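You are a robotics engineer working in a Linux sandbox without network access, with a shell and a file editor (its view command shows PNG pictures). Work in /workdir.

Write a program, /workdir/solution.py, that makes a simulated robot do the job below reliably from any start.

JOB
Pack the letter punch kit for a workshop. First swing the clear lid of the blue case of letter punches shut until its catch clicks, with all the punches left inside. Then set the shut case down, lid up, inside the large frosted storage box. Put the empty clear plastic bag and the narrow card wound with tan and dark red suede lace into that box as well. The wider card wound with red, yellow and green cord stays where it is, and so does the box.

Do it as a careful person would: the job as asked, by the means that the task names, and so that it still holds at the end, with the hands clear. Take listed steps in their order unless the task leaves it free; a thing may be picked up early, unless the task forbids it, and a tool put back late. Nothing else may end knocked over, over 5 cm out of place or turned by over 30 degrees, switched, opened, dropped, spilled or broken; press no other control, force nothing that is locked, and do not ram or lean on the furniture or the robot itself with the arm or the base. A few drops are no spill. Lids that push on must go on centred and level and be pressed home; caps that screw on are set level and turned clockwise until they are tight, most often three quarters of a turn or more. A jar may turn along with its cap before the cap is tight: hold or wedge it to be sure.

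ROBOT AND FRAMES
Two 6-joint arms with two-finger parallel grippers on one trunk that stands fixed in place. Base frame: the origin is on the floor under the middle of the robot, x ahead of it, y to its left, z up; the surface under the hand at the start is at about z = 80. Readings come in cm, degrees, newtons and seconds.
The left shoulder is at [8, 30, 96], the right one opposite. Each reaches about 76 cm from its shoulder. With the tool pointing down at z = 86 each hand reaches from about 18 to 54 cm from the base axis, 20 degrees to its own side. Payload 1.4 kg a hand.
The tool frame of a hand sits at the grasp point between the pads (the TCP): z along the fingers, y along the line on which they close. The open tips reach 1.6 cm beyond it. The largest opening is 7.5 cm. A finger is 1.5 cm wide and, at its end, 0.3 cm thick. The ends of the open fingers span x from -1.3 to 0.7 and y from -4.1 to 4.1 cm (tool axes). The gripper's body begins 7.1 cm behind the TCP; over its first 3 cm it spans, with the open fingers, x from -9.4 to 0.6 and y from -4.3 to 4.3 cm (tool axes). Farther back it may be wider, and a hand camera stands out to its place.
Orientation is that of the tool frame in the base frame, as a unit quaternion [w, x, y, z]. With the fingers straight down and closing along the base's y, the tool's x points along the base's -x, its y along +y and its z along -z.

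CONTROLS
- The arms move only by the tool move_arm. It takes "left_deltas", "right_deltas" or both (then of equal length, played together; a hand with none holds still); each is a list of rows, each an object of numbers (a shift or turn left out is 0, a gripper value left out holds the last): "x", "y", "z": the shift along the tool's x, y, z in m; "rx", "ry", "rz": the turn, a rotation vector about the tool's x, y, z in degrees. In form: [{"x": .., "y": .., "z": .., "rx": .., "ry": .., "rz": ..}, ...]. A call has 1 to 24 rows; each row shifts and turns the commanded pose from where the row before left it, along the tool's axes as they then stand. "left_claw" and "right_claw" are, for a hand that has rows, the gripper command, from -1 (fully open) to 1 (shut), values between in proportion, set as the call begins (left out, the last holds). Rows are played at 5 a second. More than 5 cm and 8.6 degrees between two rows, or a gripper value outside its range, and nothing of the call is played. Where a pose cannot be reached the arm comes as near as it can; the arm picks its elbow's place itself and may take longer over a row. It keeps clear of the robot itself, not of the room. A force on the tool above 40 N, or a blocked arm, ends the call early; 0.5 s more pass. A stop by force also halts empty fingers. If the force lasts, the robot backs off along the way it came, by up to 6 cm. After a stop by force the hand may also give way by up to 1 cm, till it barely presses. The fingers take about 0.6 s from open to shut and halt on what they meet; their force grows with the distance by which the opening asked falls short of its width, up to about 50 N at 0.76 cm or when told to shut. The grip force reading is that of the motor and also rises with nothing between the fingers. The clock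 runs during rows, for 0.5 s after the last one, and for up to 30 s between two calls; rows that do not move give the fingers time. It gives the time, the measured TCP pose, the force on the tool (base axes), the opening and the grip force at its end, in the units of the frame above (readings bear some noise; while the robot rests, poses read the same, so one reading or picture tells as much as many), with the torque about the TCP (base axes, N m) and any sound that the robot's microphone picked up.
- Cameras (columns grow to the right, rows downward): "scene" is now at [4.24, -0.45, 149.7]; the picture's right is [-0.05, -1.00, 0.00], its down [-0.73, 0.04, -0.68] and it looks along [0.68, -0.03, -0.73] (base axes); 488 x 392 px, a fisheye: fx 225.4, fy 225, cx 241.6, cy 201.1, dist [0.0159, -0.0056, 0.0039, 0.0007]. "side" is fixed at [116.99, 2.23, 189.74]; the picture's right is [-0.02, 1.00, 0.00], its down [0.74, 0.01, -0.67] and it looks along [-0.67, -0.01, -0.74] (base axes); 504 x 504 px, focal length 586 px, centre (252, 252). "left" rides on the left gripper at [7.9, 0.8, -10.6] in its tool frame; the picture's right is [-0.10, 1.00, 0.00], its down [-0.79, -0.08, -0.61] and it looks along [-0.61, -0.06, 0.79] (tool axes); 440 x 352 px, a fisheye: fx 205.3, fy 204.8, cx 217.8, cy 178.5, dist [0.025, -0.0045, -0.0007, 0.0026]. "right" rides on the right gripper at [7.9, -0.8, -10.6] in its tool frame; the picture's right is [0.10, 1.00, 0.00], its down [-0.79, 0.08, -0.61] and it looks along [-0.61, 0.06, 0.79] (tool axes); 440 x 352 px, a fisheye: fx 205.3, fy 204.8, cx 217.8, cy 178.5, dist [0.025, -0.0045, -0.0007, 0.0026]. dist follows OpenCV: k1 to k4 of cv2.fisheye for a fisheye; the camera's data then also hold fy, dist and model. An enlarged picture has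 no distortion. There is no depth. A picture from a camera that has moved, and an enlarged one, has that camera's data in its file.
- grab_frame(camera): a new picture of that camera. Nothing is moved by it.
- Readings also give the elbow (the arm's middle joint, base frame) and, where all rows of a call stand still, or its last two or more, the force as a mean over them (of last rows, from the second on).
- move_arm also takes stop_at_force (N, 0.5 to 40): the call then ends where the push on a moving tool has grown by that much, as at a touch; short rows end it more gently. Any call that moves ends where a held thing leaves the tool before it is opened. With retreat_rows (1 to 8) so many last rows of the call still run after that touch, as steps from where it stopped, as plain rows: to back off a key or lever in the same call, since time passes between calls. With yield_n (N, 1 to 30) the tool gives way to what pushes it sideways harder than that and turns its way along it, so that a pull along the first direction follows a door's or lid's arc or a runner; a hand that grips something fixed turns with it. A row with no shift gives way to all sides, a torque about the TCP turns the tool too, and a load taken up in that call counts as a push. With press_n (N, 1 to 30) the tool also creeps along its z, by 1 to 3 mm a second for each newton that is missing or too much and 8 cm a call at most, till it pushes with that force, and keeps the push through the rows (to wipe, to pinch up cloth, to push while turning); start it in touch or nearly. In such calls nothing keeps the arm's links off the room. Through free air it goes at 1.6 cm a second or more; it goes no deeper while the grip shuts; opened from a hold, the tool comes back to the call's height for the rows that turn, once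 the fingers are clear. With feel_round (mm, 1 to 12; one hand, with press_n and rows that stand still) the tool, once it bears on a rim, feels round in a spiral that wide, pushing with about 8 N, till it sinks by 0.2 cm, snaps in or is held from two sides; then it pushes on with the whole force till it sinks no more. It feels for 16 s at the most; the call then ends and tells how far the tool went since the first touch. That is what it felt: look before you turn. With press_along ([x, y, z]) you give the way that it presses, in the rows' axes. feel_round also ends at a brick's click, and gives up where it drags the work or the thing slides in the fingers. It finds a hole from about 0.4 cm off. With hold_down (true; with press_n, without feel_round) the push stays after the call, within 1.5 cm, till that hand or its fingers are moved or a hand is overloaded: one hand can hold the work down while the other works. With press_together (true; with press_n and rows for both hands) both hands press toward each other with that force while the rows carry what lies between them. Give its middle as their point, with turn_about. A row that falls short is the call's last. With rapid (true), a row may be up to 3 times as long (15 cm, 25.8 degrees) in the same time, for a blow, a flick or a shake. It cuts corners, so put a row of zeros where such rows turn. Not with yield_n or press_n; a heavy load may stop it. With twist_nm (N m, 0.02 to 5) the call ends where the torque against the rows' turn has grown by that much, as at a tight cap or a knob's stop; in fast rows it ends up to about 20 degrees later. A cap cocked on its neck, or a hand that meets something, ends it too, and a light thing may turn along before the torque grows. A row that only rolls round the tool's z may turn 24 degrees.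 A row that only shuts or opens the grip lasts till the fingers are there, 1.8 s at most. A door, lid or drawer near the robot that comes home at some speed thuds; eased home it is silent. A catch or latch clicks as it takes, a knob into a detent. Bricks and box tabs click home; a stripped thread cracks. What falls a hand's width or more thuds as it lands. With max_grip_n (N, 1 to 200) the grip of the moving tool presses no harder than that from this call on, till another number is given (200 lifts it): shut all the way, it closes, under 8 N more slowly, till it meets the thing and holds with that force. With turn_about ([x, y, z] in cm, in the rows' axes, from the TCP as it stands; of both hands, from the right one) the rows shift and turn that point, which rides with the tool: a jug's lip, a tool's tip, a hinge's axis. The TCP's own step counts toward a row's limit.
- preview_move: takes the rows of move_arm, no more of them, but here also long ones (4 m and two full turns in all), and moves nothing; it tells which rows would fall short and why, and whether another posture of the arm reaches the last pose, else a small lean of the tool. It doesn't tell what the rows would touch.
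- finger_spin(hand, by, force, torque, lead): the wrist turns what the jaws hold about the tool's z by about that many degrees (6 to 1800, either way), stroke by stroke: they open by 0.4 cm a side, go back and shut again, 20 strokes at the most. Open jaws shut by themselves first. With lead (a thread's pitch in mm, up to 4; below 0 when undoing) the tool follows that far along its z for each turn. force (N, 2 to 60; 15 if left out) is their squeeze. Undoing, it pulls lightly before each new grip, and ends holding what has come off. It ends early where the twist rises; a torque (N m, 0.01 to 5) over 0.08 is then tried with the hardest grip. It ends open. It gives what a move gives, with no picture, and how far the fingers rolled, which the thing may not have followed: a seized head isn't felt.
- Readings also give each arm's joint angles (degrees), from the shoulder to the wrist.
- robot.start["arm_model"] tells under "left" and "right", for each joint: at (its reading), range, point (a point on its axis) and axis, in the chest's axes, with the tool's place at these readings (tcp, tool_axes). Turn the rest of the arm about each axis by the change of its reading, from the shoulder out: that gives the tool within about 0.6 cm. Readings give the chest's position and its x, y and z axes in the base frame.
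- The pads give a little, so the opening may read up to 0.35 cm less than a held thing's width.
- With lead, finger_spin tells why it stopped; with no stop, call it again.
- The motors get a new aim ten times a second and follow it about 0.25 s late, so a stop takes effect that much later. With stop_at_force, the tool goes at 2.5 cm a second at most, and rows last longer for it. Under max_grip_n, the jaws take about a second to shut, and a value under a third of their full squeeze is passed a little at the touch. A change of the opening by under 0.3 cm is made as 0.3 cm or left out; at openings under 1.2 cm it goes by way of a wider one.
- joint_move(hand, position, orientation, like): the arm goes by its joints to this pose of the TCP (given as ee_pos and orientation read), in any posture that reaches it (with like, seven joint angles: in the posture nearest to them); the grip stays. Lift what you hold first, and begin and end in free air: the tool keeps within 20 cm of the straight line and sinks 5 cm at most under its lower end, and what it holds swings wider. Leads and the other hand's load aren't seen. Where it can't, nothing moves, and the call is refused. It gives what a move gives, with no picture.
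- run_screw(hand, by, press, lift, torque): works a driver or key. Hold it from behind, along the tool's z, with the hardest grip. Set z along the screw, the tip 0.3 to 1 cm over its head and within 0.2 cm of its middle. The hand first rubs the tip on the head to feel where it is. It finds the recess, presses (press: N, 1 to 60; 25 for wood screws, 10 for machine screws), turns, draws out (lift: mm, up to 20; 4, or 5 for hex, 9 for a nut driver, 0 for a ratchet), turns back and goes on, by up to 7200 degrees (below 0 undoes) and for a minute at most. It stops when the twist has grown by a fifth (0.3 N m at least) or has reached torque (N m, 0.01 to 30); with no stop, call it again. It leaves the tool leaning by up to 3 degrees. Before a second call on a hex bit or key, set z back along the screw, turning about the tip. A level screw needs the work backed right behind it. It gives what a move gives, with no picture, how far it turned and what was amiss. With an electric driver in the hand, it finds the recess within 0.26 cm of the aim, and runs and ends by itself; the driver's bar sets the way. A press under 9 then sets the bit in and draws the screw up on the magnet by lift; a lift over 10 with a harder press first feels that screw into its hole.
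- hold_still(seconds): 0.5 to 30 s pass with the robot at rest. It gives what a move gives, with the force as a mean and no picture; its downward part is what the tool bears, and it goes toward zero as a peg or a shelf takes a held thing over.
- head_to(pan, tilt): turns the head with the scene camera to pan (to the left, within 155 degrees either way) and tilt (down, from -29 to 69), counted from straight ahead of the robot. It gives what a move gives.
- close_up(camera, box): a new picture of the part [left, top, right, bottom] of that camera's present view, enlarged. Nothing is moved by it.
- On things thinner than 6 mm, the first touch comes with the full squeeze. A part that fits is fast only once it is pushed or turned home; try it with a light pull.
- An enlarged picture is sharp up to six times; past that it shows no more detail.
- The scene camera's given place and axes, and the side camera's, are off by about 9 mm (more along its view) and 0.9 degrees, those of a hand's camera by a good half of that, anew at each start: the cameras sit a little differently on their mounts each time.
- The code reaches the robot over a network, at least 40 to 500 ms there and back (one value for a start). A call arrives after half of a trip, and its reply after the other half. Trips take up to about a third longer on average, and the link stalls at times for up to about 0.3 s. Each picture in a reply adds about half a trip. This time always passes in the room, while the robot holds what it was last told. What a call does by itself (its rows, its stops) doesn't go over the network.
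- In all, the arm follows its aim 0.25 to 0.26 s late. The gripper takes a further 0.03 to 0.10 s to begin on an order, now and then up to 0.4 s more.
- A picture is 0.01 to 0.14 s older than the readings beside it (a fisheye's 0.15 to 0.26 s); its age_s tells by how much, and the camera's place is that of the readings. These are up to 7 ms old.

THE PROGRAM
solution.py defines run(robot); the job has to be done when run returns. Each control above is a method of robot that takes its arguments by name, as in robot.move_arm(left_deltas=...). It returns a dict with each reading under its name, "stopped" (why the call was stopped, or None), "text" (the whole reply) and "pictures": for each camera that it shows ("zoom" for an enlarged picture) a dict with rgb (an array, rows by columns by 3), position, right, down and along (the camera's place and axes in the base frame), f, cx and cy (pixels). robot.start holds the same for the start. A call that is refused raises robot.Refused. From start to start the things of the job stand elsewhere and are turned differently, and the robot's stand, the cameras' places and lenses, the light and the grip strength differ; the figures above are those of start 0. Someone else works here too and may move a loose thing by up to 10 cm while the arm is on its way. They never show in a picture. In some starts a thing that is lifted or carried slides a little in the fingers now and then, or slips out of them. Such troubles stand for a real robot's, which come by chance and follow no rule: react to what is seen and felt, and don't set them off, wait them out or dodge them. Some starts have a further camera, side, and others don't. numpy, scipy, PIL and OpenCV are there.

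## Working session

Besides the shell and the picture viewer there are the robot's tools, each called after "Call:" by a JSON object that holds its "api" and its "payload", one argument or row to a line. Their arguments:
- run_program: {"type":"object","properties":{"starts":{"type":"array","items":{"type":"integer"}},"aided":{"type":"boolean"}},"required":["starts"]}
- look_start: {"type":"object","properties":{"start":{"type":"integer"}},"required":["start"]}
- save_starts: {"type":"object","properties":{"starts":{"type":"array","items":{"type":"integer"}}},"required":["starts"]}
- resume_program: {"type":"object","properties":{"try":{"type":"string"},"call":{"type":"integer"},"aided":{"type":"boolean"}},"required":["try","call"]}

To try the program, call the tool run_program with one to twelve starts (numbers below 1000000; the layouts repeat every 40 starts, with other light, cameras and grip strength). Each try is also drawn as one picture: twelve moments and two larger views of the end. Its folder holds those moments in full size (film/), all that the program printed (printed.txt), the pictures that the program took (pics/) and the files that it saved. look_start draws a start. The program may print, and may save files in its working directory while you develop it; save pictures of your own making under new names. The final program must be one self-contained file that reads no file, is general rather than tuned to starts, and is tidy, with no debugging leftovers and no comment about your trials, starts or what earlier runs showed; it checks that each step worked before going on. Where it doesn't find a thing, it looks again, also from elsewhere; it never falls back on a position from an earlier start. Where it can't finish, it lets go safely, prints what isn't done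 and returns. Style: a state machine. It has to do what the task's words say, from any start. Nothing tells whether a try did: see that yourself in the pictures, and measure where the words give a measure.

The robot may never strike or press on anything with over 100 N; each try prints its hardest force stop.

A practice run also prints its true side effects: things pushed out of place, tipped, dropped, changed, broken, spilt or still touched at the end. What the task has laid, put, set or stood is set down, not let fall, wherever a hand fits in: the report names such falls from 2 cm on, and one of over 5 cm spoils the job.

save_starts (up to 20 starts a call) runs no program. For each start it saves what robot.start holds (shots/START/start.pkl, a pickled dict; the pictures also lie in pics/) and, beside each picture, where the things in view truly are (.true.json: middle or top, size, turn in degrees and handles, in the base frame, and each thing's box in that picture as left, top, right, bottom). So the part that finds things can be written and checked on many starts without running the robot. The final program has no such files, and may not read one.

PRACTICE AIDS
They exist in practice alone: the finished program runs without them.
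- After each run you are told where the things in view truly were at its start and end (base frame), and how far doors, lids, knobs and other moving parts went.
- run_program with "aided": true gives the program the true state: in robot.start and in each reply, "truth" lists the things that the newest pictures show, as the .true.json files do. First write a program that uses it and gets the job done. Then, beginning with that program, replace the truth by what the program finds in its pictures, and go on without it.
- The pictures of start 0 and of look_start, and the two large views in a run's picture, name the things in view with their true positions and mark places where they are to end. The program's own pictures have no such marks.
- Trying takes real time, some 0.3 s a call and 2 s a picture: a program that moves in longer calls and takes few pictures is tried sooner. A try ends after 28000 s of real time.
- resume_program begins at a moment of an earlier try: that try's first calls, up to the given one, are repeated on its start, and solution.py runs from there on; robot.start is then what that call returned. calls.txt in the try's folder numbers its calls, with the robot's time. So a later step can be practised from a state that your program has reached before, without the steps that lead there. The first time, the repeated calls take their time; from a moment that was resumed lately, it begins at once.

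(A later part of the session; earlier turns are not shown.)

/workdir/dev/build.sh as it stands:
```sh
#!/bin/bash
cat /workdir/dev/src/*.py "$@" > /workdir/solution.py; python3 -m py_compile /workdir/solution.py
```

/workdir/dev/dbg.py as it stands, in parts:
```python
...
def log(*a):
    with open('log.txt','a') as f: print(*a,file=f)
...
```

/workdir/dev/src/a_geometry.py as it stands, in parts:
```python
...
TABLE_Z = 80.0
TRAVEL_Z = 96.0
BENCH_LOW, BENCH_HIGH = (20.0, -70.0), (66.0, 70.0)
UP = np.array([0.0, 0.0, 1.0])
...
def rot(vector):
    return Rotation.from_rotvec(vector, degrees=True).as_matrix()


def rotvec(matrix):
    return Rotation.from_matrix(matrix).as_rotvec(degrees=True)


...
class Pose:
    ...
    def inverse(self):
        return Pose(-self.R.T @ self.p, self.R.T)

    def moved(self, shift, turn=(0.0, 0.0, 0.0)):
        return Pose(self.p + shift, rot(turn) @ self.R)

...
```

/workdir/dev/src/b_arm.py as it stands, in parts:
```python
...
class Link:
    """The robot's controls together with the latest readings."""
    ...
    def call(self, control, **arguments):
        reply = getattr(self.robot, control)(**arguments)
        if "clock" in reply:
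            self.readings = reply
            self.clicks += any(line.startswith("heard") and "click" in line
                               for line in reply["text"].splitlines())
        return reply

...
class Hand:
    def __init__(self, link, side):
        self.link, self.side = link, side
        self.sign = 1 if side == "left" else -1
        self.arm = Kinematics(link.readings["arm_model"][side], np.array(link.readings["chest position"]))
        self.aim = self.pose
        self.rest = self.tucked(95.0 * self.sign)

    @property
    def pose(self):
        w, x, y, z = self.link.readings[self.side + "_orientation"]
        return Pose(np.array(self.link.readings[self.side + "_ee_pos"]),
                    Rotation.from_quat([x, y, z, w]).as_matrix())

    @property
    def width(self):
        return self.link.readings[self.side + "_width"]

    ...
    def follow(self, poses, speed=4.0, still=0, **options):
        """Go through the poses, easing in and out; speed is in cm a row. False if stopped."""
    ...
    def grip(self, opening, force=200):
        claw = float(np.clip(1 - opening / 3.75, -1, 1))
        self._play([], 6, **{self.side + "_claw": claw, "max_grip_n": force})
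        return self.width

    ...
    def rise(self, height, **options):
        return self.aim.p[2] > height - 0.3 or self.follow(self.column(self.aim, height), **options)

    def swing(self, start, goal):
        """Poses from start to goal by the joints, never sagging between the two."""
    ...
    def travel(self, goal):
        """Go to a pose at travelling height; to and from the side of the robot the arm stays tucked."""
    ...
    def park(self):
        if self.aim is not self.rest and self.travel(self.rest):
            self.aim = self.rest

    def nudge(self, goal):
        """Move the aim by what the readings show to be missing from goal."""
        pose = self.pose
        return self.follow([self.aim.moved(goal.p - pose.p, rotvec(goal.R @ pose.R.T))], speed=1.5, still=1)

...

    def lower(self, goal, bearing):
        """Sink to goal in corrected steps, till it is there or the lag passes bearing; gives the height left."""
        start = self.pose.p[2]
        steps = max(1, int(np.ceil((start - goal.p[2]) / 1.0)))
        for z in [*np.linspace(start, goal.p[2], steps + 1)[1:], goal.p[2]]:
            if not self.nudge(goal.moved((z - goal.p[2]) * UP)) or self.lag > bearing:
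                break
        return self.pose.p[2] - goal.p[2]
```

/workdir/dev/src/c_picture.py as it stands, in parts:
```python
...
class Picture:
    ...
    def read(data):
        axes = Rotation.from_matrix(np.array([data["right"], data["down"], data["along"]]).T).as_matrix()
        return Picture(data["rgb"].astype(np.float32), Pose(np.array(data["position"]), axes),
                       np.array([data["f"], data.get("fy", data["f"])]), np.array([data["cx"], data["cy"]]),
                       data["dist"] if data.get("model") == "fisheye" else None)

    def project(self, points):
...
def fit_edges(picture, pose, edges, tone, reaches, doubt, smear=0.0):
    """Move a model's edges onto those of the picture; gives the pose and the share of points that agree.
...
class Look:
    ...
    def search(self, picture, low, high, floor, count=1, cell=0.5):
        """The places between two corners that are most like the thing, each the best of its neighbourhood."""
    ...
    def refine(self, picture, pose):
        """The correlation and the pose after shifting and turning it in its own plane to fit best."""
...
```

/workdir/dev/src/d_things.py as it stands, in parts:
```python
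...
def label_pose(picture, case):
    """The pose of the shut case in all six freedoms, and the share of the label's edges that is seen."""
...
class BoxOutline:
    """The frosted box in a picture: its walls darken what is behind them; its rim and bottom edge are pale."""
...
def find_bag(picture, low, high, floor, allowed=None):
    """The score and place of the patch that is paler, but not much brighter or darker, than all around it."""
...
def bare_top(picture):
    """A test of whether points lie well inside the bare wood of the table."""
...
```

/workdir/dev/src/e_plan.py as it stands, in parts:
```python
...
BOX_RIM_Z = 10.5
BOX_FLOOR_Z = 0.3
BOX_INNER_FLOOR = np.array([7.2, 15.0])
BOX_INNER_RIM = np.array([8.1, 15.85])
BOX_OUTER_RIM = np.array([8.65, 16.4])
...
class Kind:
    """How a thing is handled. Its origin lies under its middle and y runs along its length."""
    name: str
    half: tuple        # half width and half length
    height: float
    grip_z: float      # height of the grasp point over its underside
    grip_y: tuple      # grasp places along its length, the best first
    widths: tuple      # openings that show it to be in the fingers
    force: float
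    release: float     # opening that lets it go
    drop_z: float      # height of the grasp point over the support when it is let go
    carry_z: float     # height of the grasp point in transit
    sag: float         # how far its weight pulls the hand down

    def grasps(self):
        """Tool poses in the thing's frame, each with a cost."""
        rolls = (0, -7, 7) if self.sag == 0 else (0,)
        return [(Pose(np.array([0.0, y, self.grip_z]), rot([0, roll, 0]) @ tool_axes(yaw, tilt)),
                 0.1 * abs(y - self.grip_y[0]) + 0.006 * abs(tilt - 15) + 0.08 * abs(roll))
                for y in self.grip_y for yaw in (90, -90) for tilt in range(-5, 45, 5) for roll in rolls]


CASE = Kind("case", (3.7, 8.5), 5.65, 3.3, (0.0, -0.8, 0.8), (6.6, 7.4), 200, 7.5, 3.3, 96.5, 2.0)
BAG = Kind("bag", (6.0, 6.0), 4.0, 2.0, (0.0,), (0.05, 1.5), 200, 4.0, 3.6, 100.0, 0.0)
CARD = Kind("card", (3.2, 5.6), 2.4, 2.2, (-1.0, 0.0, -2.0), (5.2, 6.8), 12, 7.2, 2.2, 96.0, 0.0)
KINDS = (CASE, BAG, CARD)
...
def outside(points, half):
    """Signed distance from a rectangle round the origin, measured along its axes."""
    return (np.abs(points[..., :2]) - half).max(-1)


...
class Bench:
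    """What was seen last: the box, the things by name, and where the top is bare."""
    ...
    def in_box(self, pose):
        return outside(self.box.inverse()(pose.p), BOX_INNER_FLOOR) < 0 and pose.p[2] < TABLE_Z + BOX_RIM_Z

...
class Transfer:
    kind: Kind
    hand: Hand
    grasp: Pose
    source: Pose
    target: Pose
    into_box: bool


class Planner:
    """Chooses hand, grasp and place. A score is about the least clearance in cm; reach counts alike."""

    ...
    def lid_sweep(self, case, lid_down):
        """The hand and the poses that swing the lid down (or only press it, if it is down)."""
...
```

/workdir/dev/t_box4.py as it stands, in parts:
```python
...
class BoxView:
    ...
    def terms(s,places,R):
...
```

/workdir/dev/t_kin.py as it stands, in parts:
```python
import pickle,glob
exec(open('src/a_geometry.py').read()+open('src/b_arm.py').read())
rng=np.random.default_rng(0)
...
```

```bash
cd /workdir/dev; cat > src/f_eyes.py <<'EOF'


# ---------------------------------------------------------------- looking

class Camera:
    def __init__(self, link, name):
        self.link, self.name = link, name
        self.lens = None

    def placed(self, picture):
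        return picture

    def whole(self):
        self.lens = self.link.picture(self.name)
        return self.placed(self.lens)

    def zoom(self, pose, half, height):
        """An enlarged picture of a block that stands at pose."""
        block = [(x, y, z) for x in (-half[0], half[0]) for y in (-half[1], half[1]) for z in (0, height)]
        pixels = self.placed(self.lens).project(pose(block))
        size = np.array(self.lens.rgb.shape[1::-1])
        low = np.clip(pixels.min(0), 0, size - 24)
        high = np.clip(pixels.max(0), low + 24, size)
        return self.placed(self.link.picture(self.name, [int(value) for value in (*low, *high)]))


class HandCamera(Camera):
    def __init__(self, hand):
        super().__init__(hand.link, hand.side)
        self.hand = hand
        self.mount = None

    def placed(self, picture):
        return picture if self.mount is None else replace(picture, camera=self.hand.pose @ self.mount)

    def calibrate(self):
        """Find how the camera truly sits on the hand, from the outline of the open fingers."""
        self.mount = self.hand.pose.inverse() @ self.whole().camera
        picture = self.zoom(self.hand.pose @ Pose(np.array([-1.0, 0.0, -2.0])), (1.5, 5.6), 4.5)
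        fingers, _ = fit_edges(replace(picture, camera=self.mount), Pose(np.zeros(3)), FINGER_EDGES, warmth,
                               (0.9, 0.5, 0.25, 0.15), (0.4, 0.4, 0.4, 0.6, 0.6, 0.6))
        self.mount = fingers.inverse() @ self.mount


def levelled(pose, pivot):
    """A pose seen from a hand, turned about the grasp point so that the hand's own lean drops out."""
    axis = np.cross(pose.R[:, 2], UP)
    turn = rot(pose.slope * axis / max(np.linalg.norm(axis), 1e-9))
    return Pose(pivot + turn @ (pose.p - pivot), turn @ pose.R)


def seated(pose, picture, floor):
    """A pose slid along the line of sight till it stands on the floor."""
    ray = pose.p + 4 * UP - picture.camera.p
    return pose.moved(ray * (floor - pose.p[2]) / ray[2])


def match(look, picture, guess, reach):
    """The score and pose of the best likeness within reach of a guess."""
    return look.refine(picture, look.search(picture, guess.p - reach, guess.p + reach, guess.p[2])[0])


def match_box(picture, guess, tilts):
    start, = BoxOutline(picture, guess.p, 0.8).search(guess.p - 4.0, guess.p + 4.0, guess.yaw + np.arange(-8, 9, 2))
    return BoxOutline(picture, guess.p, 0.55).refine(start, tilts)


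class Eyes:
    def __init__(self, link, hands):
        self.scene = Camera(link, "scene")
        self.on = {hand: HandCamera(hand) for hand in hands}

    def survey(self, camera, before):
        """The bench as one camera shows it; things that it does not show are left out."""
        view = camera.whole()
        bench = Bench(self.box(camera, view, before.box), is_bare=bare_top(view))
        if bench.box is None:
            return bench
        case, bench.lid_shut = self.case(camera, view)
        found = {CASE.name: case, CARD.name: self.card(camera, view)}
        bench.things = {name: pose for name, pose in found.items() if pose is not None}
        bag = self.bag(view, bench)
        if bag is not None:
            bench.things[BAG.name] = bag
        return bench

    @staticmethod
    def box(camera, view, last):
        outline = BoxOutline(view, np.array([42.0, 0.0, 85.0]), 1.2)
        if last is None:
            guesses = outline.search(BENCH_LOW, BENCH_HIGH, np.arange(-90, 90, 5), 2)
        else:
            guesses = [last, *outline.search(last.p - 12, last.p + 12, last.yaw + np.arange(-30, 31, 5))]
        for guess in guesses:
            picture = camera.zoom(guess, BOX_OUTER_RIM + 3, BOX_RIM_Z)
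            score, pose = match_box(picture, guess, False)
            note("box", score, pose)
            if score > 0.3:
                return seated(pose, picture, TABLE_Z)
        return None

    @staticmethod
    def case(camera, view):
        """The pose of the case, and whether its lid is down."""
        rough = [look.refine(view, look.search(view, BENCH_LOW, BENCH_HIGH, TABLE_Z)[0])
                 for look in (OPEN_CASE, SHUT_CASE)]
        guess = max(rough, key=lambda fit: fit[0])[1]
        picture = camera.zoom(guess, (11, 11), 9)
        open_score, open_pose = match(OPEN_CASE, picture, guess, 4)
        shut_score, shut_pose = match(SHUT_CASE, picture, guess, 4)
        agreement, _ = label_pose(picture, shut_pose)
        note("case", open_score, open_pose, shut_score, shut_pose, agreement, _)
        if shut_score > 0.6 and agreement > 0.45:
            return shut_pose, True
        return (open_pose if open_score > 0.55 else None), False

    @staticmethod
    def card(camera, view):
        for guess in LACE_CARD.search(view, BENCH_LOW, BENCH_HIGH, TABLE_Z, 2):
            score, pose = match(LACE_CARD, camera.zoom(guess, (9, 9), 2), guess, 2)
            note("card", score, pose)
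            if score > 0.55:
                return pose
        return None

    @staticmethod
    def bag(view, bench):
        def free(points):
            clear = outside(bench.box.inverse()(points), BOX_OUTER_RIM) > 0
            for kind in (CASE, CARD):
                if kind.name in bench.things:
                    clear &= outside(bench.things[kind.name].inverse()(points), kind.half) > 0
            return clear

        score, pose = find_bag(view, BENCH_LOW, BENCH_HIGH, TABLE_Z, free)
        note("bag", score, pose)
        return pose if score > 0.62 else None

    def from_hand(self, hand, kind, guess, look=None):
        """Where the hand's camera shows a thing, or None if it is not near the guess."""
        camera = self.on[hand]
        if kind is BAG:
            score, pose = find_bag(camera.whole(), guess.p - 4, guess.p + 4, guess.p[2])
            note("hand bag", score, pose)
            return Pose(pose.p, guess.R) if score > 0.3 else None
        picture = camera.zoom(guess, np.add(kind.half, 2.5), kind.height)
        score, pose = match(look or (SHUT_CASE if kind is CASE else LACE_CARD), picture, guess, 3.5)
        note("hand " + kind.name, score, pose)
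        if score < 0.45:
            return None
        if kind is CASE and look is None:
            agreement, pose = label_pose(picture, pose)
            note("hand label", agreement, pose)
            return pose if agreement > 0.45 else None
        return pose

    def box_from_hand(self, hand, guess):
        picture = self.on[hand].whole()
        score, pose = match_box(picture, guess, True)
        note("hand box", score, pose)
        return levelled(pose, hand.pose.p) if score > 0.2 else None

    def held(self, hand, kind, grasp):
        """The tool's pose in the frame of the thing that it holds, as the hand's camera shows it."""
        guess = hand.pose @ grasp.inverse()
        picture = self.on[hand].zoom(guess, np.add(kind.half, 1.0), kind.height)
        if kind is CASE:
            score, pose = SHUT_CASE.refine(picture, guess)
            agreement, pose = label_pose(picture, pose)
            note("held case", score, agreement, guess.inverse() @ pose)
            return pose.inverse() @ hand.pose if agreement > 0.45 else grasp
        if kind is CARD:
            score, pose = LACE_CARD.refine(picture, guess)
            note("held card", score, guess.inverse() @ pose)
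        return grasp
EOF
python3 - <<'EOF'
s=open('src/b_arm.py').read()
old=s[s.index("    def nudge(self, goal):"):s.index("    @property\n    def lag")]
s=s.replace(old,'''    def nudge(self, goal, gain=0.5):
        """Go to goal, allowing for a running mean of how far the soft arm rests from its aim."""
        pose = self.pose
        self.droop += gain * (np.array([pose.p - self.aim.p, rotvec(pose.R @ self.aim.R.T)]) - self.droop)
        return self.follow([goal.moved(*-self.droop)], speed=1.5, still=1)

    def settle(self, goal, tolerance):
        """Nudge till the hand is within tolerance across its fingers' closing line, and near in the rest."""
        for gain in (0.8, 0.5, 0.5, 0.5):
            miss = goal.p - self.pose.p
            if abs(miss @ goal.R[:, 1]) < tolerance and np.linalg.norm(miss) < tolerance + 0.4:
                break
            if not self.nudge(goal, gain):
                break

''')
s=s.replace("        self.aim = self.pose\n        self.rest","        self.aim = self.pose\n        self.droop = np.zeros((2, 3))\n        self.rest")
old=s[s.index("    def lower(self, goal, bearing):"):]
s=s.replace(old,'''    def lower(self, goal):
        """Sink to goal in corrected steps, or till the hand comes to bear; gives the height that is left."""
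        start = self.pose.p[2]
        for z in np.linspace(start, goal.p[2], int(abs(start - goal.p[2]) / 1.1) + 2)[1:]:
            if not self.nudge(goal.moved((z - goal.p[2]) * UP), 0.35) or self.lag > 1.8:
                break
        return self.pose.p[2] - goal.p[2]

    def touch_down(self, lowest):
        """Sink till the hand stands still and bears a little on what is under it; False if it meets nothing."""
        while self.pose.p[2] > lowest:
            before = self.pose.p[2]
            if not self.follow([self.aim.moved(-0.7 * UP)], speed=1.0, still=1):
                return True
            if self.lag > 2.2 or (self.lag > 0.9 and before - self.pose.p[2] < 0.2):
                return True
        return False
''')
open('src/b_arm.py','w').write(s)

s=open('src/e_plan.py').read()
s=s.replace("np.array([7.2, 15.0])","np.array([7.6, 15.2])").replace("np.array([8.1, 15.85])","np.array([8.2, 15.9])")
s=s.replace("2.4, 2.2, (-1.0, 0.0, -2.0), (5.2, 6.8), 12, 7.2, 2.2,","2.4, 1.9, (-1.0, 0.0, -2.0), (5.2, 6.8), 12, 7.2, 1.9,")
open('src/e_plan.py','w').write(s)
EOF
cat > src/g_job.py <<'EOF'


# ---------------------------------------------------------------- the job

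class State(Enum):
    PREPARE = auto()
    SURVEY = auto()
    SHUT_LID = auto()
    PLAN = auto()
    SIGHT_BOX = auto()
    APPROACH = auto()
    GRASP = auto()
    CARRY = auto()
    SET_DOWN = auto()
    RELEASE = auto()
    RECOVER = auto()
    GIVE_UP = auto()
    DONE = auto()


# The way of the shut fingertips from behind the open lid to above its front, as (x, z) in the case's frame.
LID_WAY = ((12.0, 4.6), (5.5, 8.6), (2.0, 8.6), (-1.2, 7.3))
FINGERTIP = np.array([0.0, 0.0, 1.6])
MOST_TRIES = 4


class Job:
    def __init__(self, robot):
        self.link = Link(robot)
        self.hands = [Hand(self.link, "left"), Hand(self.link, "right")]
        self.eyes = Eyes(self.link, self.hands)
        self.planner = Planner(self.hands)
        self.bench = Bench()
        self.latched = False
        self.tries = Counter()
        self.packed = {}
        self.transfer = None

    def run(self):
        state = State.PREPARE
        while state is not State.DONE:
            state = self.step(state)

    def step(self, state):
        return getattr(self, state.name.lower())()

    def left_to_do(self):
        things = self.bench.things
        return [kind for kind in KINDS if kind.name not in things or not self.bench.in_box(things[kind.name])]

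    def prepare(self):
        for hand in self.hands:
            hand.park()
            self.eyes.on[hand].calibrate()
        self.link.call("head_to", pan=0, tilt=60)
        return State.SURVEY

    def survey(self):
        for hand in self.hands:
            hand.park()
        self.bench = self.eyes.survey(self.eyes.scene, self.bench)
        if self.bench.box is None:
            return State.GIVE_UP
        for name, place in self.packed.items():
            self.bench.things.setdefault(name, self.bench.box @ place)
        if len(self.bench.things) < len(KINDS):
            return State.GIVE_UP
        self.latched &= self.bench.lid_shut
        if self.latched and not self.left_to_do():
            return State.DONE
        return State.PLAN if self.latched else State.SHUT_LID

    def shut_lid(self):
        self.tries["lid"] += 1
        if self.tries["lid"] > MOST_TRIES:
            return State.GIVE_UP
        case = self.bench.things[CASE.name]
        hand, way = self.planner.lid_sweep(case, self.bench.lid_shut)
        hand.grip(7.5)
        hand.travel(hand.column(Pose(case([2.0, 0.0, 12.0]), way[0].R), TRAVEL_Z)[-1])
        seen = self.eyes.from_hand(hand, CASE, case, SHUT_CASE if self.bench.lid_shut else OPEN_CASE)
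        if seen is None:
            return State.SURVEY
        way = [Pose((seen @ case.inverse())(pose.p), pose.R) for pose in way]
        hand.grip(0.0)
        column = hand.column(way[0], TRAVEL_Z)
        clicks = self.link.clicks
        if hand.follow(hand.swing(hand.aim, column[-1]) + column[::-1] + way[:1], speed=2.5) \
                and hand.follow(way, speed=1.2):
            for depth in (2.4, 1.0, 1.0, 1.0):
                if not hand.follow([hand.aim.moved(-depth * UP)], speed=0.5, still=1) or self.link.clicks > clicks:
                    break
        self.latched = self.link.clicks > clicks
        hand.rise(TRAVEL_Z)
        return State.SURVEY

    def plan(self):
        kind = self.left_to_do()[0]
        self.tries[kind.name] += 1
        if self.tries[kind.name] > MOST_TRIES:
            return State.GIVE_UP
        self.transfer = self.planner.plan(self.bench, kind)
        if self.transfer is None:
            return State.GIVE_UP
        self.transfer.hand.grip(7.5)
        return State.SIGHT_BOX if self.transfer.into_box else State.APPROACH

    def sight_box(self):
        """Look at the box from where the hand will go into it, and put the target into the hand's own terms."""
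        transfer, hand = self.transfer, self.transfer.hand
        hand.travel(hand.column(self.release_pose(), TRAVEL_Z + 4)[-1])
        box = self.eyes.box_from_hand(hand, self.bench.box)
        if box is None:
            return State.SURVEY
        transfer.shift = box @ self.bench.box.inverse()
        return State.APPROACH

    def approach(self):
        transfer, kind, hand = self.transfer, self.transfer.kind, self.transfer.hand
        above = (kind.height - kind.grip_z + FINGERTIP[2] + 1.2) * UP
        surveyed = transfer.source
        hand.travel(hand.column((surveyed @ transfer.grasp).moved(above), TRAVEL_Z)[-1])
        for attempt in range(5):
            seen = self.eyes.from_hand(hand, kind, transfer.source)
            if seen is None:
                return State.SURVEY
            transfer.source = levelled(seen, hand.pose.p)
            transfer.pick = Pose((transfer.source @ transfer.grasp).p, seen.R @ transfer.grasp.R)
            goal = transfer.pick.moved(above)
            if attempt == 0:
                hand.follow(hand.column(goal, TRAVEL_Z)[::-1] + [goal.moved(0.5 * UP)], speed=2.5, still=1)
            elif abs((goal.p - hand.pose.p) @ goal.R[:, 1]) < kind.slack:
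                break
            hand.settle(goal, kind.slack)
        if not transfer.into_box:
            transfer.shift = Pose(transfer.source.p - surveyed.p)
        return State.GRASP

    def grasp(self):
        transfer, kind, hand = self.transfer, self.transfer.kind, self.transfer.hand
        if hand.lower(transfer.pick) > 1.2:
            return State.RECOVER
        hand.grip(0.0, kind.force)
        if not self.holding():
            return State.RECOVER
        transfer.grasp = transfer.source.inverse() @ hand.pose
        return State.CARRY

    def holding(self):
        kind = self.transfer.kind
        return kind.widths[0] < self.transfer.hand.width < kind.widths[1]

    def carry(self):
        transfer, kind, hand = self.transfer, self.transfer.kind, self.transfer.hand
        height = kind.carry_z + kind.sag
        if not hand.rise(height, speed=2.0) or not self.holding():
            return State.RECOVER
        column = hand.column(self.release_pose().moved((3.0 + kind.sag) * UP), height)
        if not hand.follow(hand.swing(hand.aim, column[-1]), speed=3.0, still=1) or not self.holding():
            return State.RECOVER
        self.eyes.held(hand, kind, transfer.grasp)
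        if transfer.into_box:
            picture = self.eyes.scene.zoom(self.bench.box, BOX_OUTER_RIM + 10, BOX_RIM_Z)
            note("box under hand", *match_box(picture, self.bench.box, False))
        return State.SET_DOWN

    def release_pose(self):
        transfer, kind = self.transfer, self.transfer.kind
        return (transfer.shift @ transfer.target @ transfer.grasp).moved((kind.drop_z - kind.grip_z) * UP)

    def set_down(self):
        transfer, kind, hand = self.transfer, self.transfer.kind, self.transfer.hand
        goal = self.release_pose()
        inward = 0.0
        if kind is CASE and transfer.into_box:
            inward = (self.bench.box.p - transfer.target.p) * [1, 1, 0]
            inward *= 2.0 / np.linalg.norm(inward)
        start = goal.moved(inward + (3.5 + kind.sag) * UP)
        column = hand.column(start, kind.carry_z + kind.sag)
        if not hand.follow(column[::-1] + [start], speed=1.5, still=1) or not self.holding():
            return State.RECOVER
        hand.nudge(goal.moved(inward + 2.5 * UP), 1.0)
        hand.settle(goal.moved(1.5 * UP), 0.3)
        self.eyes.held(hand, kind, transfer.grasp)
        if kind is BAG:
            hand.lower(goal)
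        else:
            hand.touch_down(goal.p[2] - 2.0)
        note("set down", hand.pose.p - goal.p)
        return State.RELEASE

    def release(self):
        transfer, kind, hand = self.transfer, self.transfer.kind, self.transfer.hand
        hand.follow([hand.pose.moved(-0.3 * UP)], speed=1.0, still=1)
        hand.grip(kind.release)
        if transfer.into_box:
            self.packed[kind.name] = self.bench.box.inverse() @ transfer.target
        hand.follow([hand.aim.moved((kind.height - kind.grip_z + FINGERTIP[2] + 1.8) * UP)], speed=1.0)
        hand.rise(TRAVEL_Z + 2, speed=2.5, still=1)
        self.eyes.from_hand(hand, kind, transfer.shift @ transfer.target)
        return State.SURVEY

    def recover(self):
        hand = self.transfer.hand
        hand.grip(7.5)
        hand.rise(TRAVEL_Z, speed=2.0)
        return State.SURVEY

    def give_up(self):
        print("Not done:", "lid" * (not self.latched))
        return State.DONE


def run(robot):
    Job(robot).run()
EOF
python3 - <<'EOF'
s=open('src/e_plan.py').read()
s=s.replace("""    into_box: bool

""","""    into_box: bool
    pick: Pose = None     # the tool's pose at the source, as the hand's camera shows it
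    shift: Pose = field(default_factory=lambda: Pose(np.zeros(3)))  # from the survey's terms to the hand's

""")
s=s.replace("""    force: float
""","""    force: float
    slack: float       # how far off the middle the open fingers may come down
""").replace("(6.6, 7.4), 200, 7.5","(6.6, 7.4), 200, 0.1, 7.5").replace("(0.05, 1.5), 200, 4.0","(0.05, 1.5), 200, 1.0, 4.0").replace("(5.2, 6.8), 12, 7.2","(5.2, 6.8), 12, 0.2, 7.2")
open('src/e_plan.py','w').write(s)
s=open('dbg.py').read()
s+='''
def _fmt(v):
    if isinstance(v,Pose): return f"<{v.p[0]:.2f} {v.p[1]:.2f} {v.p[2]:.2f} y{v.yaw:.1f}"+(f" t{rotvec(rot(-v.yaw*UP)@v.R)[:2].round(1)}>" if v.slope>0.01 else ">")
    if isinstance(v,np.ndarray): return str(v.round(2))
    if isinstance(v,float): return f"{v:.2f}"
    return str(v)
def note(*a): log('   >',*map(_fmt,a))
_seen={}
_logged0=Link.call
def _logged2(self,control,**kw):
    r=_logged0(self,control,**kw)
    if r.get('pictures'):
        ch=[]
        for t in r.get('truth') or []:
            if t['name']!='letter punch' and 'top' not in t and 'centre' in t:
                v=(t['centre'],t.get('yaw'),t.get('tilt'),t.get('now'),t.get('top_z'))
                if _seen.get(t['name'])!=v: _seen[t['name']]=v;ch.append(f"{t['name']} {[x for x in v if x is not None]}")
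        log(f"[{self.n}] pic {kw['camera']} {kw.get('box','')}",*(['TRUTH']+ch if ch else []))
    return r
Link.call=_logged2
'''
open('dbg.py','w').write(s)
EOF
./build.sh dbg.py
```

```text
(no output)
```

Call:
{"api": "run_program", "payload": {
  "starts": [0],
  "aided": true
}}

```text
start 0: the program ran to its end; ended at 284 s after 134 calls; force stops 0; side effects: none; picture: runs/011_start0/film.png
truly, at the start (base frame, cm): punch case lid middle [49.1, 5.0, 85.7], turned to 105.0 degrees (shut 0.0, open 105.0); letter punch case middle [42.3, 5.0, 81.4], turned -90.0 degrees; frosted storage box top [37.9, -24.3, 80.3], turned -93.0 degrees; clear cord bag middle [42.5, 24.0, 81.2]; frosted storage box middle [37.9, -24.3, 85.2], turned -93.0 degrees; suede lace card middle [33.9, 41.3, 81.2], turned -62.0 degrees; letter punch middle [40.5, 12.5, 82.6], turned -90.0 degrees; letter punch middle [42.5, 12.5, 82.6], turned -90.0 degrees; letter punch middle [44.5, 12.5, 82.6], turned -90.0 degrees; letter punch middle [40.5, 11.0, 82.6], turned -90.0 degrees; letter punch middle [42.5, 11.0, 82.6], turned -90.0 degrees; letter punch middle [44.5, 11.0, 82.6], turned -90.0 degrees; letter punch middle [40.5, 9.5, 82.6], turned -90.0 degrees; letter punch middle [42.5, 9.5, 82.6], turned -90.0 degrees; letter punch middle [44.5, 9.5, 82.6], turned -90.0 degrees; letter punch middle [40.5, 8.0, 82.6], turned -90.0 degrees
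truly, at the end (base frame, cm): punch case lid middle [37.9, -30.2, 85.1], turned to -0.0 degrees (shut 0.0, open 105.0); letter punch case middle [38.1, -30.2, 81.8], turned 87.0 degrees; frosted storage box top [37.9, -24.3, 80.3], turned -93.0 degrees; clear cord bag middle [38.9, 12.7, 81.4]; frosted storage box middle [37.9, -24.3, 85.2], turned -93.0 degrees; suede lace card middle [33.9, 41.3, 81.2], turned -62.0 degrees; letter punch middle [35.5, -37.6, 83.0], turned 87.0 degrees; letter punch middle [35.6, -36.1, 83.0], turned 87.0 degrees; letter punch middle [35.7, -34.6, 83.0], turned 87.0 degrees; letter punch middle [37.5, -37.7, 83.0], turned 87.0 degrees; letter punch middle [35.7, -33.0, 83.0], turned 87.0 degrees; letter punch middle [37.5, -36.2, 83.0], turned 87.0 degrees; letter punch middle [37.6, -34.7, 83.0], turned 87.0 degrees; letter punch middle [35.8, -31.5, 83.0], turned 87.0 degrees; letter punch middle [39.5, -37.8, 83.0], turned 87.0 degrees; letter punch middle [37.7, -33.2, 83.0], turned 87.0 degrees
truly, parts that move: punch case lid turns from 0 (shut) to 105 (open) degrees: 105 at the start, -0 to 105 on the way, -0 at the end; coil winder crank turns from 0 (shut) to 360 (open) degrees: 0 at the start, 0 to 0 on the way, 0 at the end; copper wire reel turns from 0 (shut) to 360 (open) degrees: 0 at the start, 0 to 0 on the way, 0 at the end
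Not done:
```

```bash
cd /workdir; cat > dev/lg.sh <<'EOF'
#!/bin/bash
# short log view
sed -E 's/ dq=\[[^]]*\]//; s/ rows=[0-9]+//; s/ F=\[[^]]*\]//; s/  +/ /g; s/t=[0-9.]+ //' "$1/log.txt" | cut -c1-${2:-200}
EOF
chmod +x dev/lg.sh; dev/lg.sh runs/011_start0
```

```text
== PREPARE
[1] left p=[39.62, 29.99, 95.29] lag=[-0.06 0.03 -0.71] [0.1 1. 0. ] w=7.49 g=0.1 
[2] left p=[4.01, 53.71, 98.95] lag=[ 0.1 -0.19 -0.05] [-0. 0.2 -0.2] w=7.49 g=0.1 
[3] pic left TRUTH punch case lid [[49.1, 5.0, 85.7], 105.0] letter punch case [[42.3, 5.0, 81.4], -90.0, 0] clear cord bag [[42.5, 24.0, 81.2], 84.6] frosted storage box [[37.9, -24.3, 85.2], -93.0, 
[4] pic left [124, 142, 313, 225]
[5] right p=[39.67, -30.03, 95.48] lag=[-0.25 0.03 -0.52] [0. 1. 0.1] w=7.49 g=0.1 
[6] right p=[3.96, -54.04, 99.06] lag=[ 0.05 -0.12 0.06] [-0.4 0.1 0.1] w=7.49 g=0.1 
[7] pic right 
[8] pic right [122, 145, 309, 227]
== SURVEY
[10] pic scene 
[11] pic scene [254, 160, 379, 243]
 > box 0.50 <36.71 -23.89 81.75 y-3.3>
[12] pic scene [185, 157, 260, 227]
 > case 0.76 <42.90 5.25 80.00 y-1.3> 0.44 <43.61 4.67 80.00 y-166.1> 0.40 <43.28 4.93 80.35 y-166.2 t[-3.5 -4. ]>
[13] pic scene [98, 188, 151, 250]
 > card 0.67 <33.92 42.13 80.00 y-61.4>
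 > bag 0.81 <43.14 24.20 80.00 y0.0>
== SHUT_LID
[14] left p=[4.0, 53.79, 98.99] lag=[ 0.09 -0.11 -0.01] [ 0.2 0.1 -0.2] w=7.49 g=0.2 
[15] left p=[29.73, 34.29, 98.84] lag=[ 0.22 0.02 -0.16] [-0. 0.1 -0.1] w=7.49 g=0.1 
[16] left p=[44.76, 5.36, 96.07] lag=[-0.14 0.15 0.07] [-0.1 0.1 0. ] w=7.49 g=0.0 
[17] pic left [88, 0, 327, 144]
 > hand case 0.76 <42.45 5.10 80.00 y-1.4>
[18] left p=[44.86, 5.23, 96.08] lag=[-0.04 0.02 0.08] [-0. -0.4 0.1] w=0.0 g=36.2 
[19] left p=[54.14, 7.94, 86.85] lag=[ 0.12 -0.08 0.75] [-0.1 -0.7 0.2] w=0.0 g=35.4 
[20] left p=[40.72, 8.46, 88.43] lag=[-0.11 0.1 -0.37] [ 0.1 0.7 -0.2] w=0.0 g=35.6 
[21] left p=[40.88, 8.19, 87.16] lag=[ 0.05 -0.17 0.76] [-0.6 -0.3 -0.2] w=0.0 g=35.9 ['heard: click']
[22] left p=[40.53, 8.48, 95.35] lag=[-0.3 0.12 -0.65] [ 0.2 1. -0.2] w=0.0 g=35.9 
== SURVEY
[23] left p=[29.12, 36.49, 98.95] lag=[ 0.02 0.14 -0.05] [ 0.6 0.1 -0.1] w=0.0 g=35.9 
[24] left p=[4.17, 53.71, 99.19] lag=[ 0.26 -0.19 0.19] [-0. 0.2 -0.5] w=0.0 g=36.2 
[25] pic scene TRUTH punch case lid [[42.5, 5.0, 84.7], -0.0]
[26] pic scene [255, 162, 381, 243]
 > box 0.51 <36.73 -23.86 81.71 y-3.2>
[27] pic scene [186, 157, 261, 227]
 > case 0.39 <40.06 3.64 80.00 y24.1> 0.89 <42.75 5.06 80.00 y-1.0> 0.98 <41.96 5.10 81.22 y-0.6 t[ 0.2 -0.5]>
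[28] pic scene [98, 188, 151, 250]
 > card 0.67 <33.91 42.13 80.00 y-61.3>
 > bag 0.74 <43.00 24.09 80.00 y0.0>
== PLAN
[29] right p=[3.92, -53.98, 99.08] lag=[ 0.01 -0.06 0.08] [-0.3 0.2 0.1] w=7.49 g=0.1 
== SIGHT_BOX
[30] right p=[29.76, -30.72, 99.1] lag=[-0.22 -0.06 0.1 ] [ 0.1 0.2 -0.5] w=7.49 g=0.0 
[31] right p=[37.22, -30.64, 100.0] lag=[-0.1 0.06 0. ] [ 0. -0.1 0.1] w=7.49 g=0.0 
[32] pic right TRUTH coil winder crank [[75.3, -42.0, 90.3], 0.0] copper wire reel [[78.4, -37.0, 84.8], 0.0]
 > hand box 0.25 <39.02 -24.13 80.65 y-5.5 t[ 0.7 -2.3]>
== APPROACH case right src [42.8 5.1 80. ] -1 tgt [ 37.3 -30.7 80.3] 177 box tilt 15
[33] right p=[42.56, -14.75, 98.25] lag=[ 0.01 -0.32 0.27] [-0.1 -0.2 -0.7] w=7.49 g=0.0 
[34] right p=[42.96, 4.9, 96.38] lag=[ 0.21 -0.16 0.38] [-0. -0.4 -0.7] w=7.49 g=0.2 
[35] pic right [164, 0, 329, 165]
 > hand case 0.88 <42.47 6.75 80.00 y-1.2>
 > hand label 0.75 <42.42 6.64 81.00 y-1.0 t[ 2.9 -0.3]>
[36] right p=[42.36, 5.63, 89.73] lag=[ 0.04 -0.24 -0.15] [-0.6 0. -0.3] w=7.49 g=0.0 
[37] pic right [105, 0, 364, 214]
 > hand case 0.86 <42.21 5.72 80.93 y-1.2>
 > hand label 0.81 <41.95 6.40 80.59 y-1.2 t[3.5 2.7]>
== GRASP
[38] right p=[42.33, 6.15, 89.43] lag=[-0.03 0.23 0.63] [ 0.3 -1.1 0.3] w=7.49 g=0.2 
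[39] right p=[42.33, 5.86, 88.0] lag=[-0.04 0.05 0.41] [-0.1 -0.6 0.1] w=7.49 g=0.0 
[40] right p=[42.34, 5.81, 86.86] lag=[-0.04 0.01 0.33] [-0.1 -0.2 0.2] w=7.49 g=0.1 
[41] right p=[42.3, 5.85, 85.6] lag=[-0.09 0.05 0.07] [-0.3 -0. 0.1] w=7.49 g=0.0 
[42] right p=[42.33, 5.77, 84.61] lag=[-0.09 -0.03 -0.01] [-0.4 0.2 0.2] w=7.49 g=0.1 
[43] right p=[42.25, 5.78, 83.6] lag=[-0.18 -0.04 -0.12] [-0.5 0.6 0.1] w=7.49 g=0.0 
[44] right p=[42.24, 5.8, 83.58] lag=[-0.19 -0.02 -0.14] [-0.2 0.5 0.1] w=7.14 g=50.2 
== CARRY
[45] right p=[42.03, 5.41, 94.8] lag=[-0.4 -0.41 -3.7 ] [-4. 3.6 0.1] w=7.14 g=50.1 
[46] right p=[42.28, -13.33, 96.31] lag=[-0.04 0.06 -2.19] [-1.5 2.8 0.5] w=7.14 g=49.5 
[47] right p=[37.76, -30.07, 96.96] lag=[-0.01 0.36 -1.54] [0.6 2.3 0.3] w=7.14 g=49.5 
[48] pic right [54, 5, 401, 253] TRUTH punch case lid [[37.8, -29.8, 98.4], 0.1] letter punch case [[37.6, -30.0, 95.2], 87.0, 7]
 > held case 0.73 0.27 <1.57 -0.59 -0.07 y-39.2 t[3.7 3.9]>
[49] pic scene [230, 146, 402, 261]
 > box under hand 0.43 <37.04 -23.91 81.12 y-3.0>
== SET_DOWN
[50] right p=[37.43, -28.27, 88.54] lag=[-0.45 0.16 -0.83] [ 0.5 1.4 -0.1] w=7.14 g=49.8 
[51] right p=[37.88, -28.34, 86.47] lag=[-0.45 0.25 -0.72] [ 0.7 1.9 -0.3] w=7.14 g=49.9 
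[52] right p=[37.57, -30.37, 85.12] lag=[-0.65 0.29 -0.99] [ 0.6 2.1 -0.1] w=7.14 g=49.8 
[53] pic right [54, 5, 401, 253] TRUTH punch case lid [[37.5, -30.1, 86.6], 0.1] letter punch case [[37.4, -30.3, 83.4], 86.0, 6]
 > held case 0.63 0.43 <1.37 -2.00 1.45 y-0.3 t[ 3.3 -1.1]>
[54] right p=[37.62, -30.37, 84.71] lag=[-0.6 0.29 -0.7 ] [ 0.5 1.7 -0. ] w=7.14 g=50.3 
[55] right p=[37.69, -30.37, 84.33] lag=[-0.53 0.29 -0.38] [0.7 1.6 0. ] w=7.14 g=50.5 
[56] right p=[37.86, -30.37, 83.99] lag=[-0.36 0.29 -0.02] [0.7 1. 0. ] w=7.14 g=49.6 
[57] right p=[38.03, -30.35, 83.47] lag=[-0.19 0.31 0.16] [0.8 0.7 0. ] w=7.1 g=49.6 
[58] right p=[38.07, -30.39, 83.4] lag=[-0.15 0.27 0.79] [0.7 0.7 0.1] w=7.1 g=49.3 
[59] right p=[38.12, -30.36, 83.35] lag=[-0.1 0.3 1.44] [0.8 0.4 0.1] w=7.1 g=49.3 
 > set down [ 0.35 0.07 -0.52]
== RELEASE
[60] right p=[38.11, -30.33, 83.44] lag=[-0.01 0.03 0.39] [-0. -0.2 0. ] w=7.1 g=48.8 
[61] right p=[38.13, -30.3, 83.44] lag=[0.01 0.06 0.39] [-0. -0.2 0. ] w=7.49 g=0.1 
[62] right p=[37.81, -30.33, 88.27] lag=[-0.31 0.03 -0.53] [-0. 0.6 -0. ] w=7.49 g=0.0 
[63] right p=[38.03, -30.35, 97.49] lag=[-0.09 0.01 -0.51] [-0. 0.7 -0. ] w=7.49 g=0.1 
[64] pic right [136, 0, 299, 159] TRUTH punch case lid [[37.9, -30.2, 85.1], -0.0] letter punch case [[38.1, -30.2, 81.8], 87.0, 0]
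 > hand case 0.83 <38.51 -29.91 80.84 y175.3>
 > hand label 0.83 <38.85 -29.88 80.74 y175.2 t[-1.5 2.7]>
== SURVEY
[65] right p=[30.3, -30.14, 98.75] lag=[ 0.25 0.09 -0.24] [-0.4 0.2 -0. ] w=7.49 g=0.0 
[66] right p=[3.97, -54.26, 98.96] lag=[ 0.06 -0.34 -0.04] [0.1 0.1 0.1] w=7.49 g=0.0 
[67] pic scene 
[68] pic scene [255, 162, 380, 243]
 > box 0.46 <36.66 -23.90 81.88 y-3.1>
[69] pic scene [296, 170, 370, 246]
 > case 0.40 <36.04 -29.52 80.00 y-24.5> 0.76 <36.13 -30.35 80.00 y172.8> 0.65 <35.09 -31.06 79.60 y174.0 t[ 3.2 -7.2]>
[70] pic scene [98, 188, 151, 250]
 > card 0.67 <33.92 42.13 80.00 y-61.4>
 > bag 0.83 <43.01 24.17 80.00 y0.0>
== PLAN
[71] left p=[4.11, 53.9, 99.24] lag=[0.2 0. 0.24] [ 0.2 0.2 -0.2] w=7.49 g=0.0 
== APPROACH bag left src [43. 24.2 80. ] 0 tgt [40. 15. 80.] 150 table tilt 15
[72] left p=[29.77, 27.13, 98.93] lag=[ 0. 0.06 -0.07] [-0.2 0. 0.1] w=7.49 g=0.1 
[73] left p=[42.85, 24.03, 96.04] lag=[-0.16 -0.14 0.04] [-0.4 0. -0.2] w=7.49 g=0.0 
[74] pic left TRUTH polishing cloth [[66.8, 6.0, 81.3], 82.2] rouge cloth [[67.4, 6.5, 81.3], 81.4] copper ring [[62.2, 49.5, 80.7], -90.0, 0] gold ring [[65.6, 48.6, 80.7], -90.0, 0] ring dish [[64.0
 > hand bag 0.76 <42.07 22.97 80.00 y0.0>
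[75] left p=[42.14, 22.93, 87.69] lag=[ 0.07 -0.04 0.39] [-0.5 -0.4 -0.1] w=7.49 g=0.1 
[76] pic left TRUTH leather cord card [[78.0, -3.4, 81.7], -90.0, 0]
 > hand bag 0.72 <42.35 22.92 80.00 y0.0>
== GRASP
[77] left p=[42.4, 22.85, 87.01] lag=[ 0.07 -0.08 0.4 ] [-0.5 -0.4 -0.2] w=7.49 g=0.1 
[78] left p=[42.5, 22.84, 86.03] lag=[ 0.19 -0.11 0.47] [-0.7 -0.7 -0.2] w=7.49 g=0.1 
[79] left p=[42.43, 22.94, 85.07] lag=[ 0.17 -0.04 0.54] [-0.5 -0.4 -0.3] w=7.49 g=0.0 
[80] left p=[42.34, 22.91, 84.01] lag=[ 0.11 -0.06 0.51] [-0.4 -0.3 -0.3] w=7.49 g=0.1 
[81] left p=[42.44, 22.9, 83.07] lag=[ 0.2 -0.07 0.55] [-0.5 -0.3 -0.4] w=7.49 g=0.0 
[82] left p=[42.39, 22.88, 81.95] lag=[ 0.18 -0.1 0.42] [-0.3 -0.2 -0.4] w=7.49 g=0.1 
[83] left p=[42.28, 22.94, 81.75] lag=[ 0.07 -0.04 0.22] [-0.2 -0.3 0.1] w=0.17 g=50.1 
== CARRY
[84] left p=[42.15, 22.9, 99.26] lag=[-0.06 -0.08 -0.74] [ 0. 1.1 -0.1] w=0.17 g=49.7 
[85] left p=[36.25, 19.72, 100.0] lag=[-0.05 0.22 0. ] [ 0.2 -0.2 0.6] w=0.17 g=50.2 
[86] left p=[39.31, 14.03, 100.03] lag=[-0.09 0.34 0.03] [0.4 0. 0.7] w=0.17 g=49.9 
[87] pic left [54, 54, 379, 238] TRUTH clear cord bag [[37.9, 13.4, 99.1], 103.1]
== SET_DOWN
[88] left p=[39.67, 13.74, 87.17] lag=[0.27 0.05 0.32] [ 0.1 -0.8 0.4] w=0.17 g=49.8 
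[89] left p=[39.43, 13.67, 85.93] lag=[0.31 0.04 0.4 ] [-0.1 -0.8 0.4] w=0.17 g=50.2 
[90] left p=[39.39, 13.61, 84.85] lag=[ 0.29 -0.04 0.38] [-0.2 -0.8 0.4] w=0.17 g=50.0 
[91] pic left [54, 54, 379, 238] TRUTH clear cord bag [[38.1, 13.1, 83.9], 87.9]
[92] left p=[39.31, 13.63, 84.06] lag=[ 0.21 -0.04 0.34] [-0.3 -0.8 0.5] w=0.17 g=50.1 
[93] left p=[39.32, 13.66, 83.39] lag=[ 0.19 -0.03 0.41] [-0.3 -0.7 0.5] w=0.17 g=51.1 
 > set down [-0.08 -0.03 0.04]
== RELEASE
[94] left p=[39.34, 13.63, 83.18] lag=[ 0.02 -0.03 0.09] [0.1 0.1 0. ] w=0.17 g=50.2 
[95] left p=[39.46, 13.61, 83.19] lag=[ 0.14 -0.05 0.1 ] [-0.1 -0.3 0.2] w=3.95 g=0.1 
[96] left p=[39.18, 13.78, 87.65] lag=[-0.14 0.12 -0.84] [0.5 0.8 0.2] w=3.95 g=0.0 
[97] left p=[39.22, 13.79, 97.1] lag=[-0.1 0.13 -0.9 ] [0.5 0.8 0.2] w=3.95 g=0.0 
[98] pic left TRUTH clear cord bag [[38.9, 12.7, 81.4], 84.9]
 > hand bag 0.72 <37.81 13.47 80.00 y0.0>
== SURVEY
[99] left p=[29.26, 24.47, 98.79] lag=[-0.06 -0.17 -0.21] [-0.1 0.4 -0.5] w=3.95 g=0.0 
[100] left p=[3.97, 53.8, 98.99] lag=[ 0.06 -0.1 -0.01] [ 0.1 0.2 -0.4] w=3.95 g=0.0 
[101] pic scene 
[102] pic scene [256, 162, 381, 242]
 > box 0.45 <36.67 -23.91 81.86 y-3.1>
[103] pic scene [297, 170, 370, 246]
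 > case 0.41 <36.03 -29.64 80.00 y-23.8> 0.76 <36.14 -30.35 80.00 y173.1> 0.64 <35.17 -31.04 79.61 y174.2 t[ 3.1 -6.8]>
[104] pic scene [98, 188, 152, 250]
 > card 0.67 <33.95 42.15 80.00 y-61.2>
 > bag 0.88 <38.30 14.36 80.00 y0.0>
== PLAN
[105] right p=[3.97, -54.05, 98.99] lag=[ 0.06 -0.13 -0.01] [0.1 0.1 0.1] w=7.49 g=0.1 
== SIGHT_BOX
[106] right p=[29.79, -30.68, 98.9] lag=[-0.12 0.01 -0.1 ] [ 0.1 -0.3 -0.2] w=7.49 g=0.0 
[107] right p=[37.68, -16.59, 99.87] lag=[-0.44 -0.01 -0.13] [-0.5 0.3 0.1] w=7.49 g=0.1 
[108] pic right 
 > hand box 0.13 <38.37 -26.19 79.64 y-4.0 t[1.3 0.6]>
== SURVEY
[109] right p=[30.13, -30.67, 98.81] lag=[ 0.22 0.02 -0.19] [0. 0.1 0.6] w=7.49 g=0.1 
[110] right p=[3.95, -53.79, 98.85] lag=[ 0.04 0.13 -0.15] [0.2 0.2 0.4] w=7.49 g=0.1 
[111] pic scene 
[112] pic scene [256, 162, 381, 242]
 > box 0.45 <36.62 -23.93 81.94 y-3.1>
[113] pic scene [296, 170, 370, 246]
 > case 0.41 <36.01 -29.50 80.00 y-24.5> 0.76 <36.11 -30.35 80.00 y173.0> 0.66 <35.09 -31.05 79.62 y174.0 t[ 3.2 -7.1]>
[114] pic scene [98, 188, 152, 250]
 > card 0.67 <33.95 42.15 80.00 y-61.2>
 > bag 0.88 <38.24 14.42 80.00 y0.0>
== PLAN
[115] right p=[3.91, -53.78, 98.86] lag=[ 0. 0.14 -0.14] [0.1 0.2 0.4] w=7.49 g=0.0 
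== SIGHT_BOX
[116] right p=[29.72, -30.52, 98.85] lag=[-0.19 0.17 -0.15] [ 0.2 -0.1 -0.4] w=7.49 g=0.1 
[117] right p=[37.8, -16.54, 100.01] lag=[-0.31 0.08 0.01] [-0.5 0.2 0.1] w=7.49 g=0.0 
[118] pic right 
 > hand box 0.13 <38.31 -26.19 79.72 y-4.2 t[0.7 0.7]>
== SURVEY
[119] right p=[30.04, -30.62, 98.87] lag=[ 0.13 0.07 -0.13] [-0.1 -0.1 0.5] w=7.49 g=0.1 
[120] right p=[4.03, -54.29, 98.76] lag=[ 0.12 -0.37 -0.24] [0.1 0.2 0.4] w=7.49 g=0.1 
[121] pic scene 
[122] pic scene [256, 163, 381, 242]
 > box 0.45 <36.73 -23.92 81.76 y-3.1>
[123] pic scene [296, 170, 370, 246]
 > case 0.40 <36.03 -29.52 80.00 y-24.5> 0.76 <36.11 -30.37 80.00 y173.1> 0.65 <35.02 -30.96 79.76 y174.2 t[ 2.9 -7.1]>
[124] pic scene [98, 188, 151, 250]
 > card 0.67 <33.92 42.13 80.00 y-61.4>
 > bag 0.89 <38.24 14.36 80.00 y0.0>
== PLAN
[125] right p=[4.02, -54.24, 98.74] lag=[ 0.11 -0.32 -0.26] [0.1 0.2 0.2] w=7.49 g=0.1 
== SIGHT_BOX
[126] right p=[29.62, -30.12, 98.87] lag=[-0.29 0.11 -0.13] [ 0.2 -0.1 -0.2] w=7.49 g=0.0 
[127] right p=[37.82, -15.58, 99.89] lag=[-0.35 0. -0.11] [-0.4 0.2 0. ] w=7.49 g=0.1 
[128] pic right 
 > hand box 0.11 <38.37 -25.53 79.69 y-3.8 t[0.9 1. ]>
== SURVEY
[129] right p=[30.02, -30.26, 98.7] lag=[ 0.11 -0.03 -0.3 ] [0. 0.2 0.8] w=7.49 g=0.0 
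[130] right p=[3.91, -53.87, 98.89] lag=[ 0. 0.05 -0.11] [0.3 0.2 0.2] w=7.49 g=0.1 
[131] pic scene 
[132] pic scene [255, 162, 381, 242]
 > box 0.45 <36.43 -23.85 82.25 y-3.2>
[133] pic scene [296, 170, 370, 245]
 > case 0.41 <36.02 -29.52 80.00 y-24.5> 0.76 <36.11 -30.35 80.00 y173.0> 0.66 <35.04 -30.99 79.73 y174.2 t[ 3. -7.]>
[134] pic scene [98, 188, 151, 250]
 > card 0.67 <33.92 42.13 80.00 y-61.4>
 > bag 0.88 <38.30 14.35 80.00 y0.0>
== PLAN
== GIVE_UP
```

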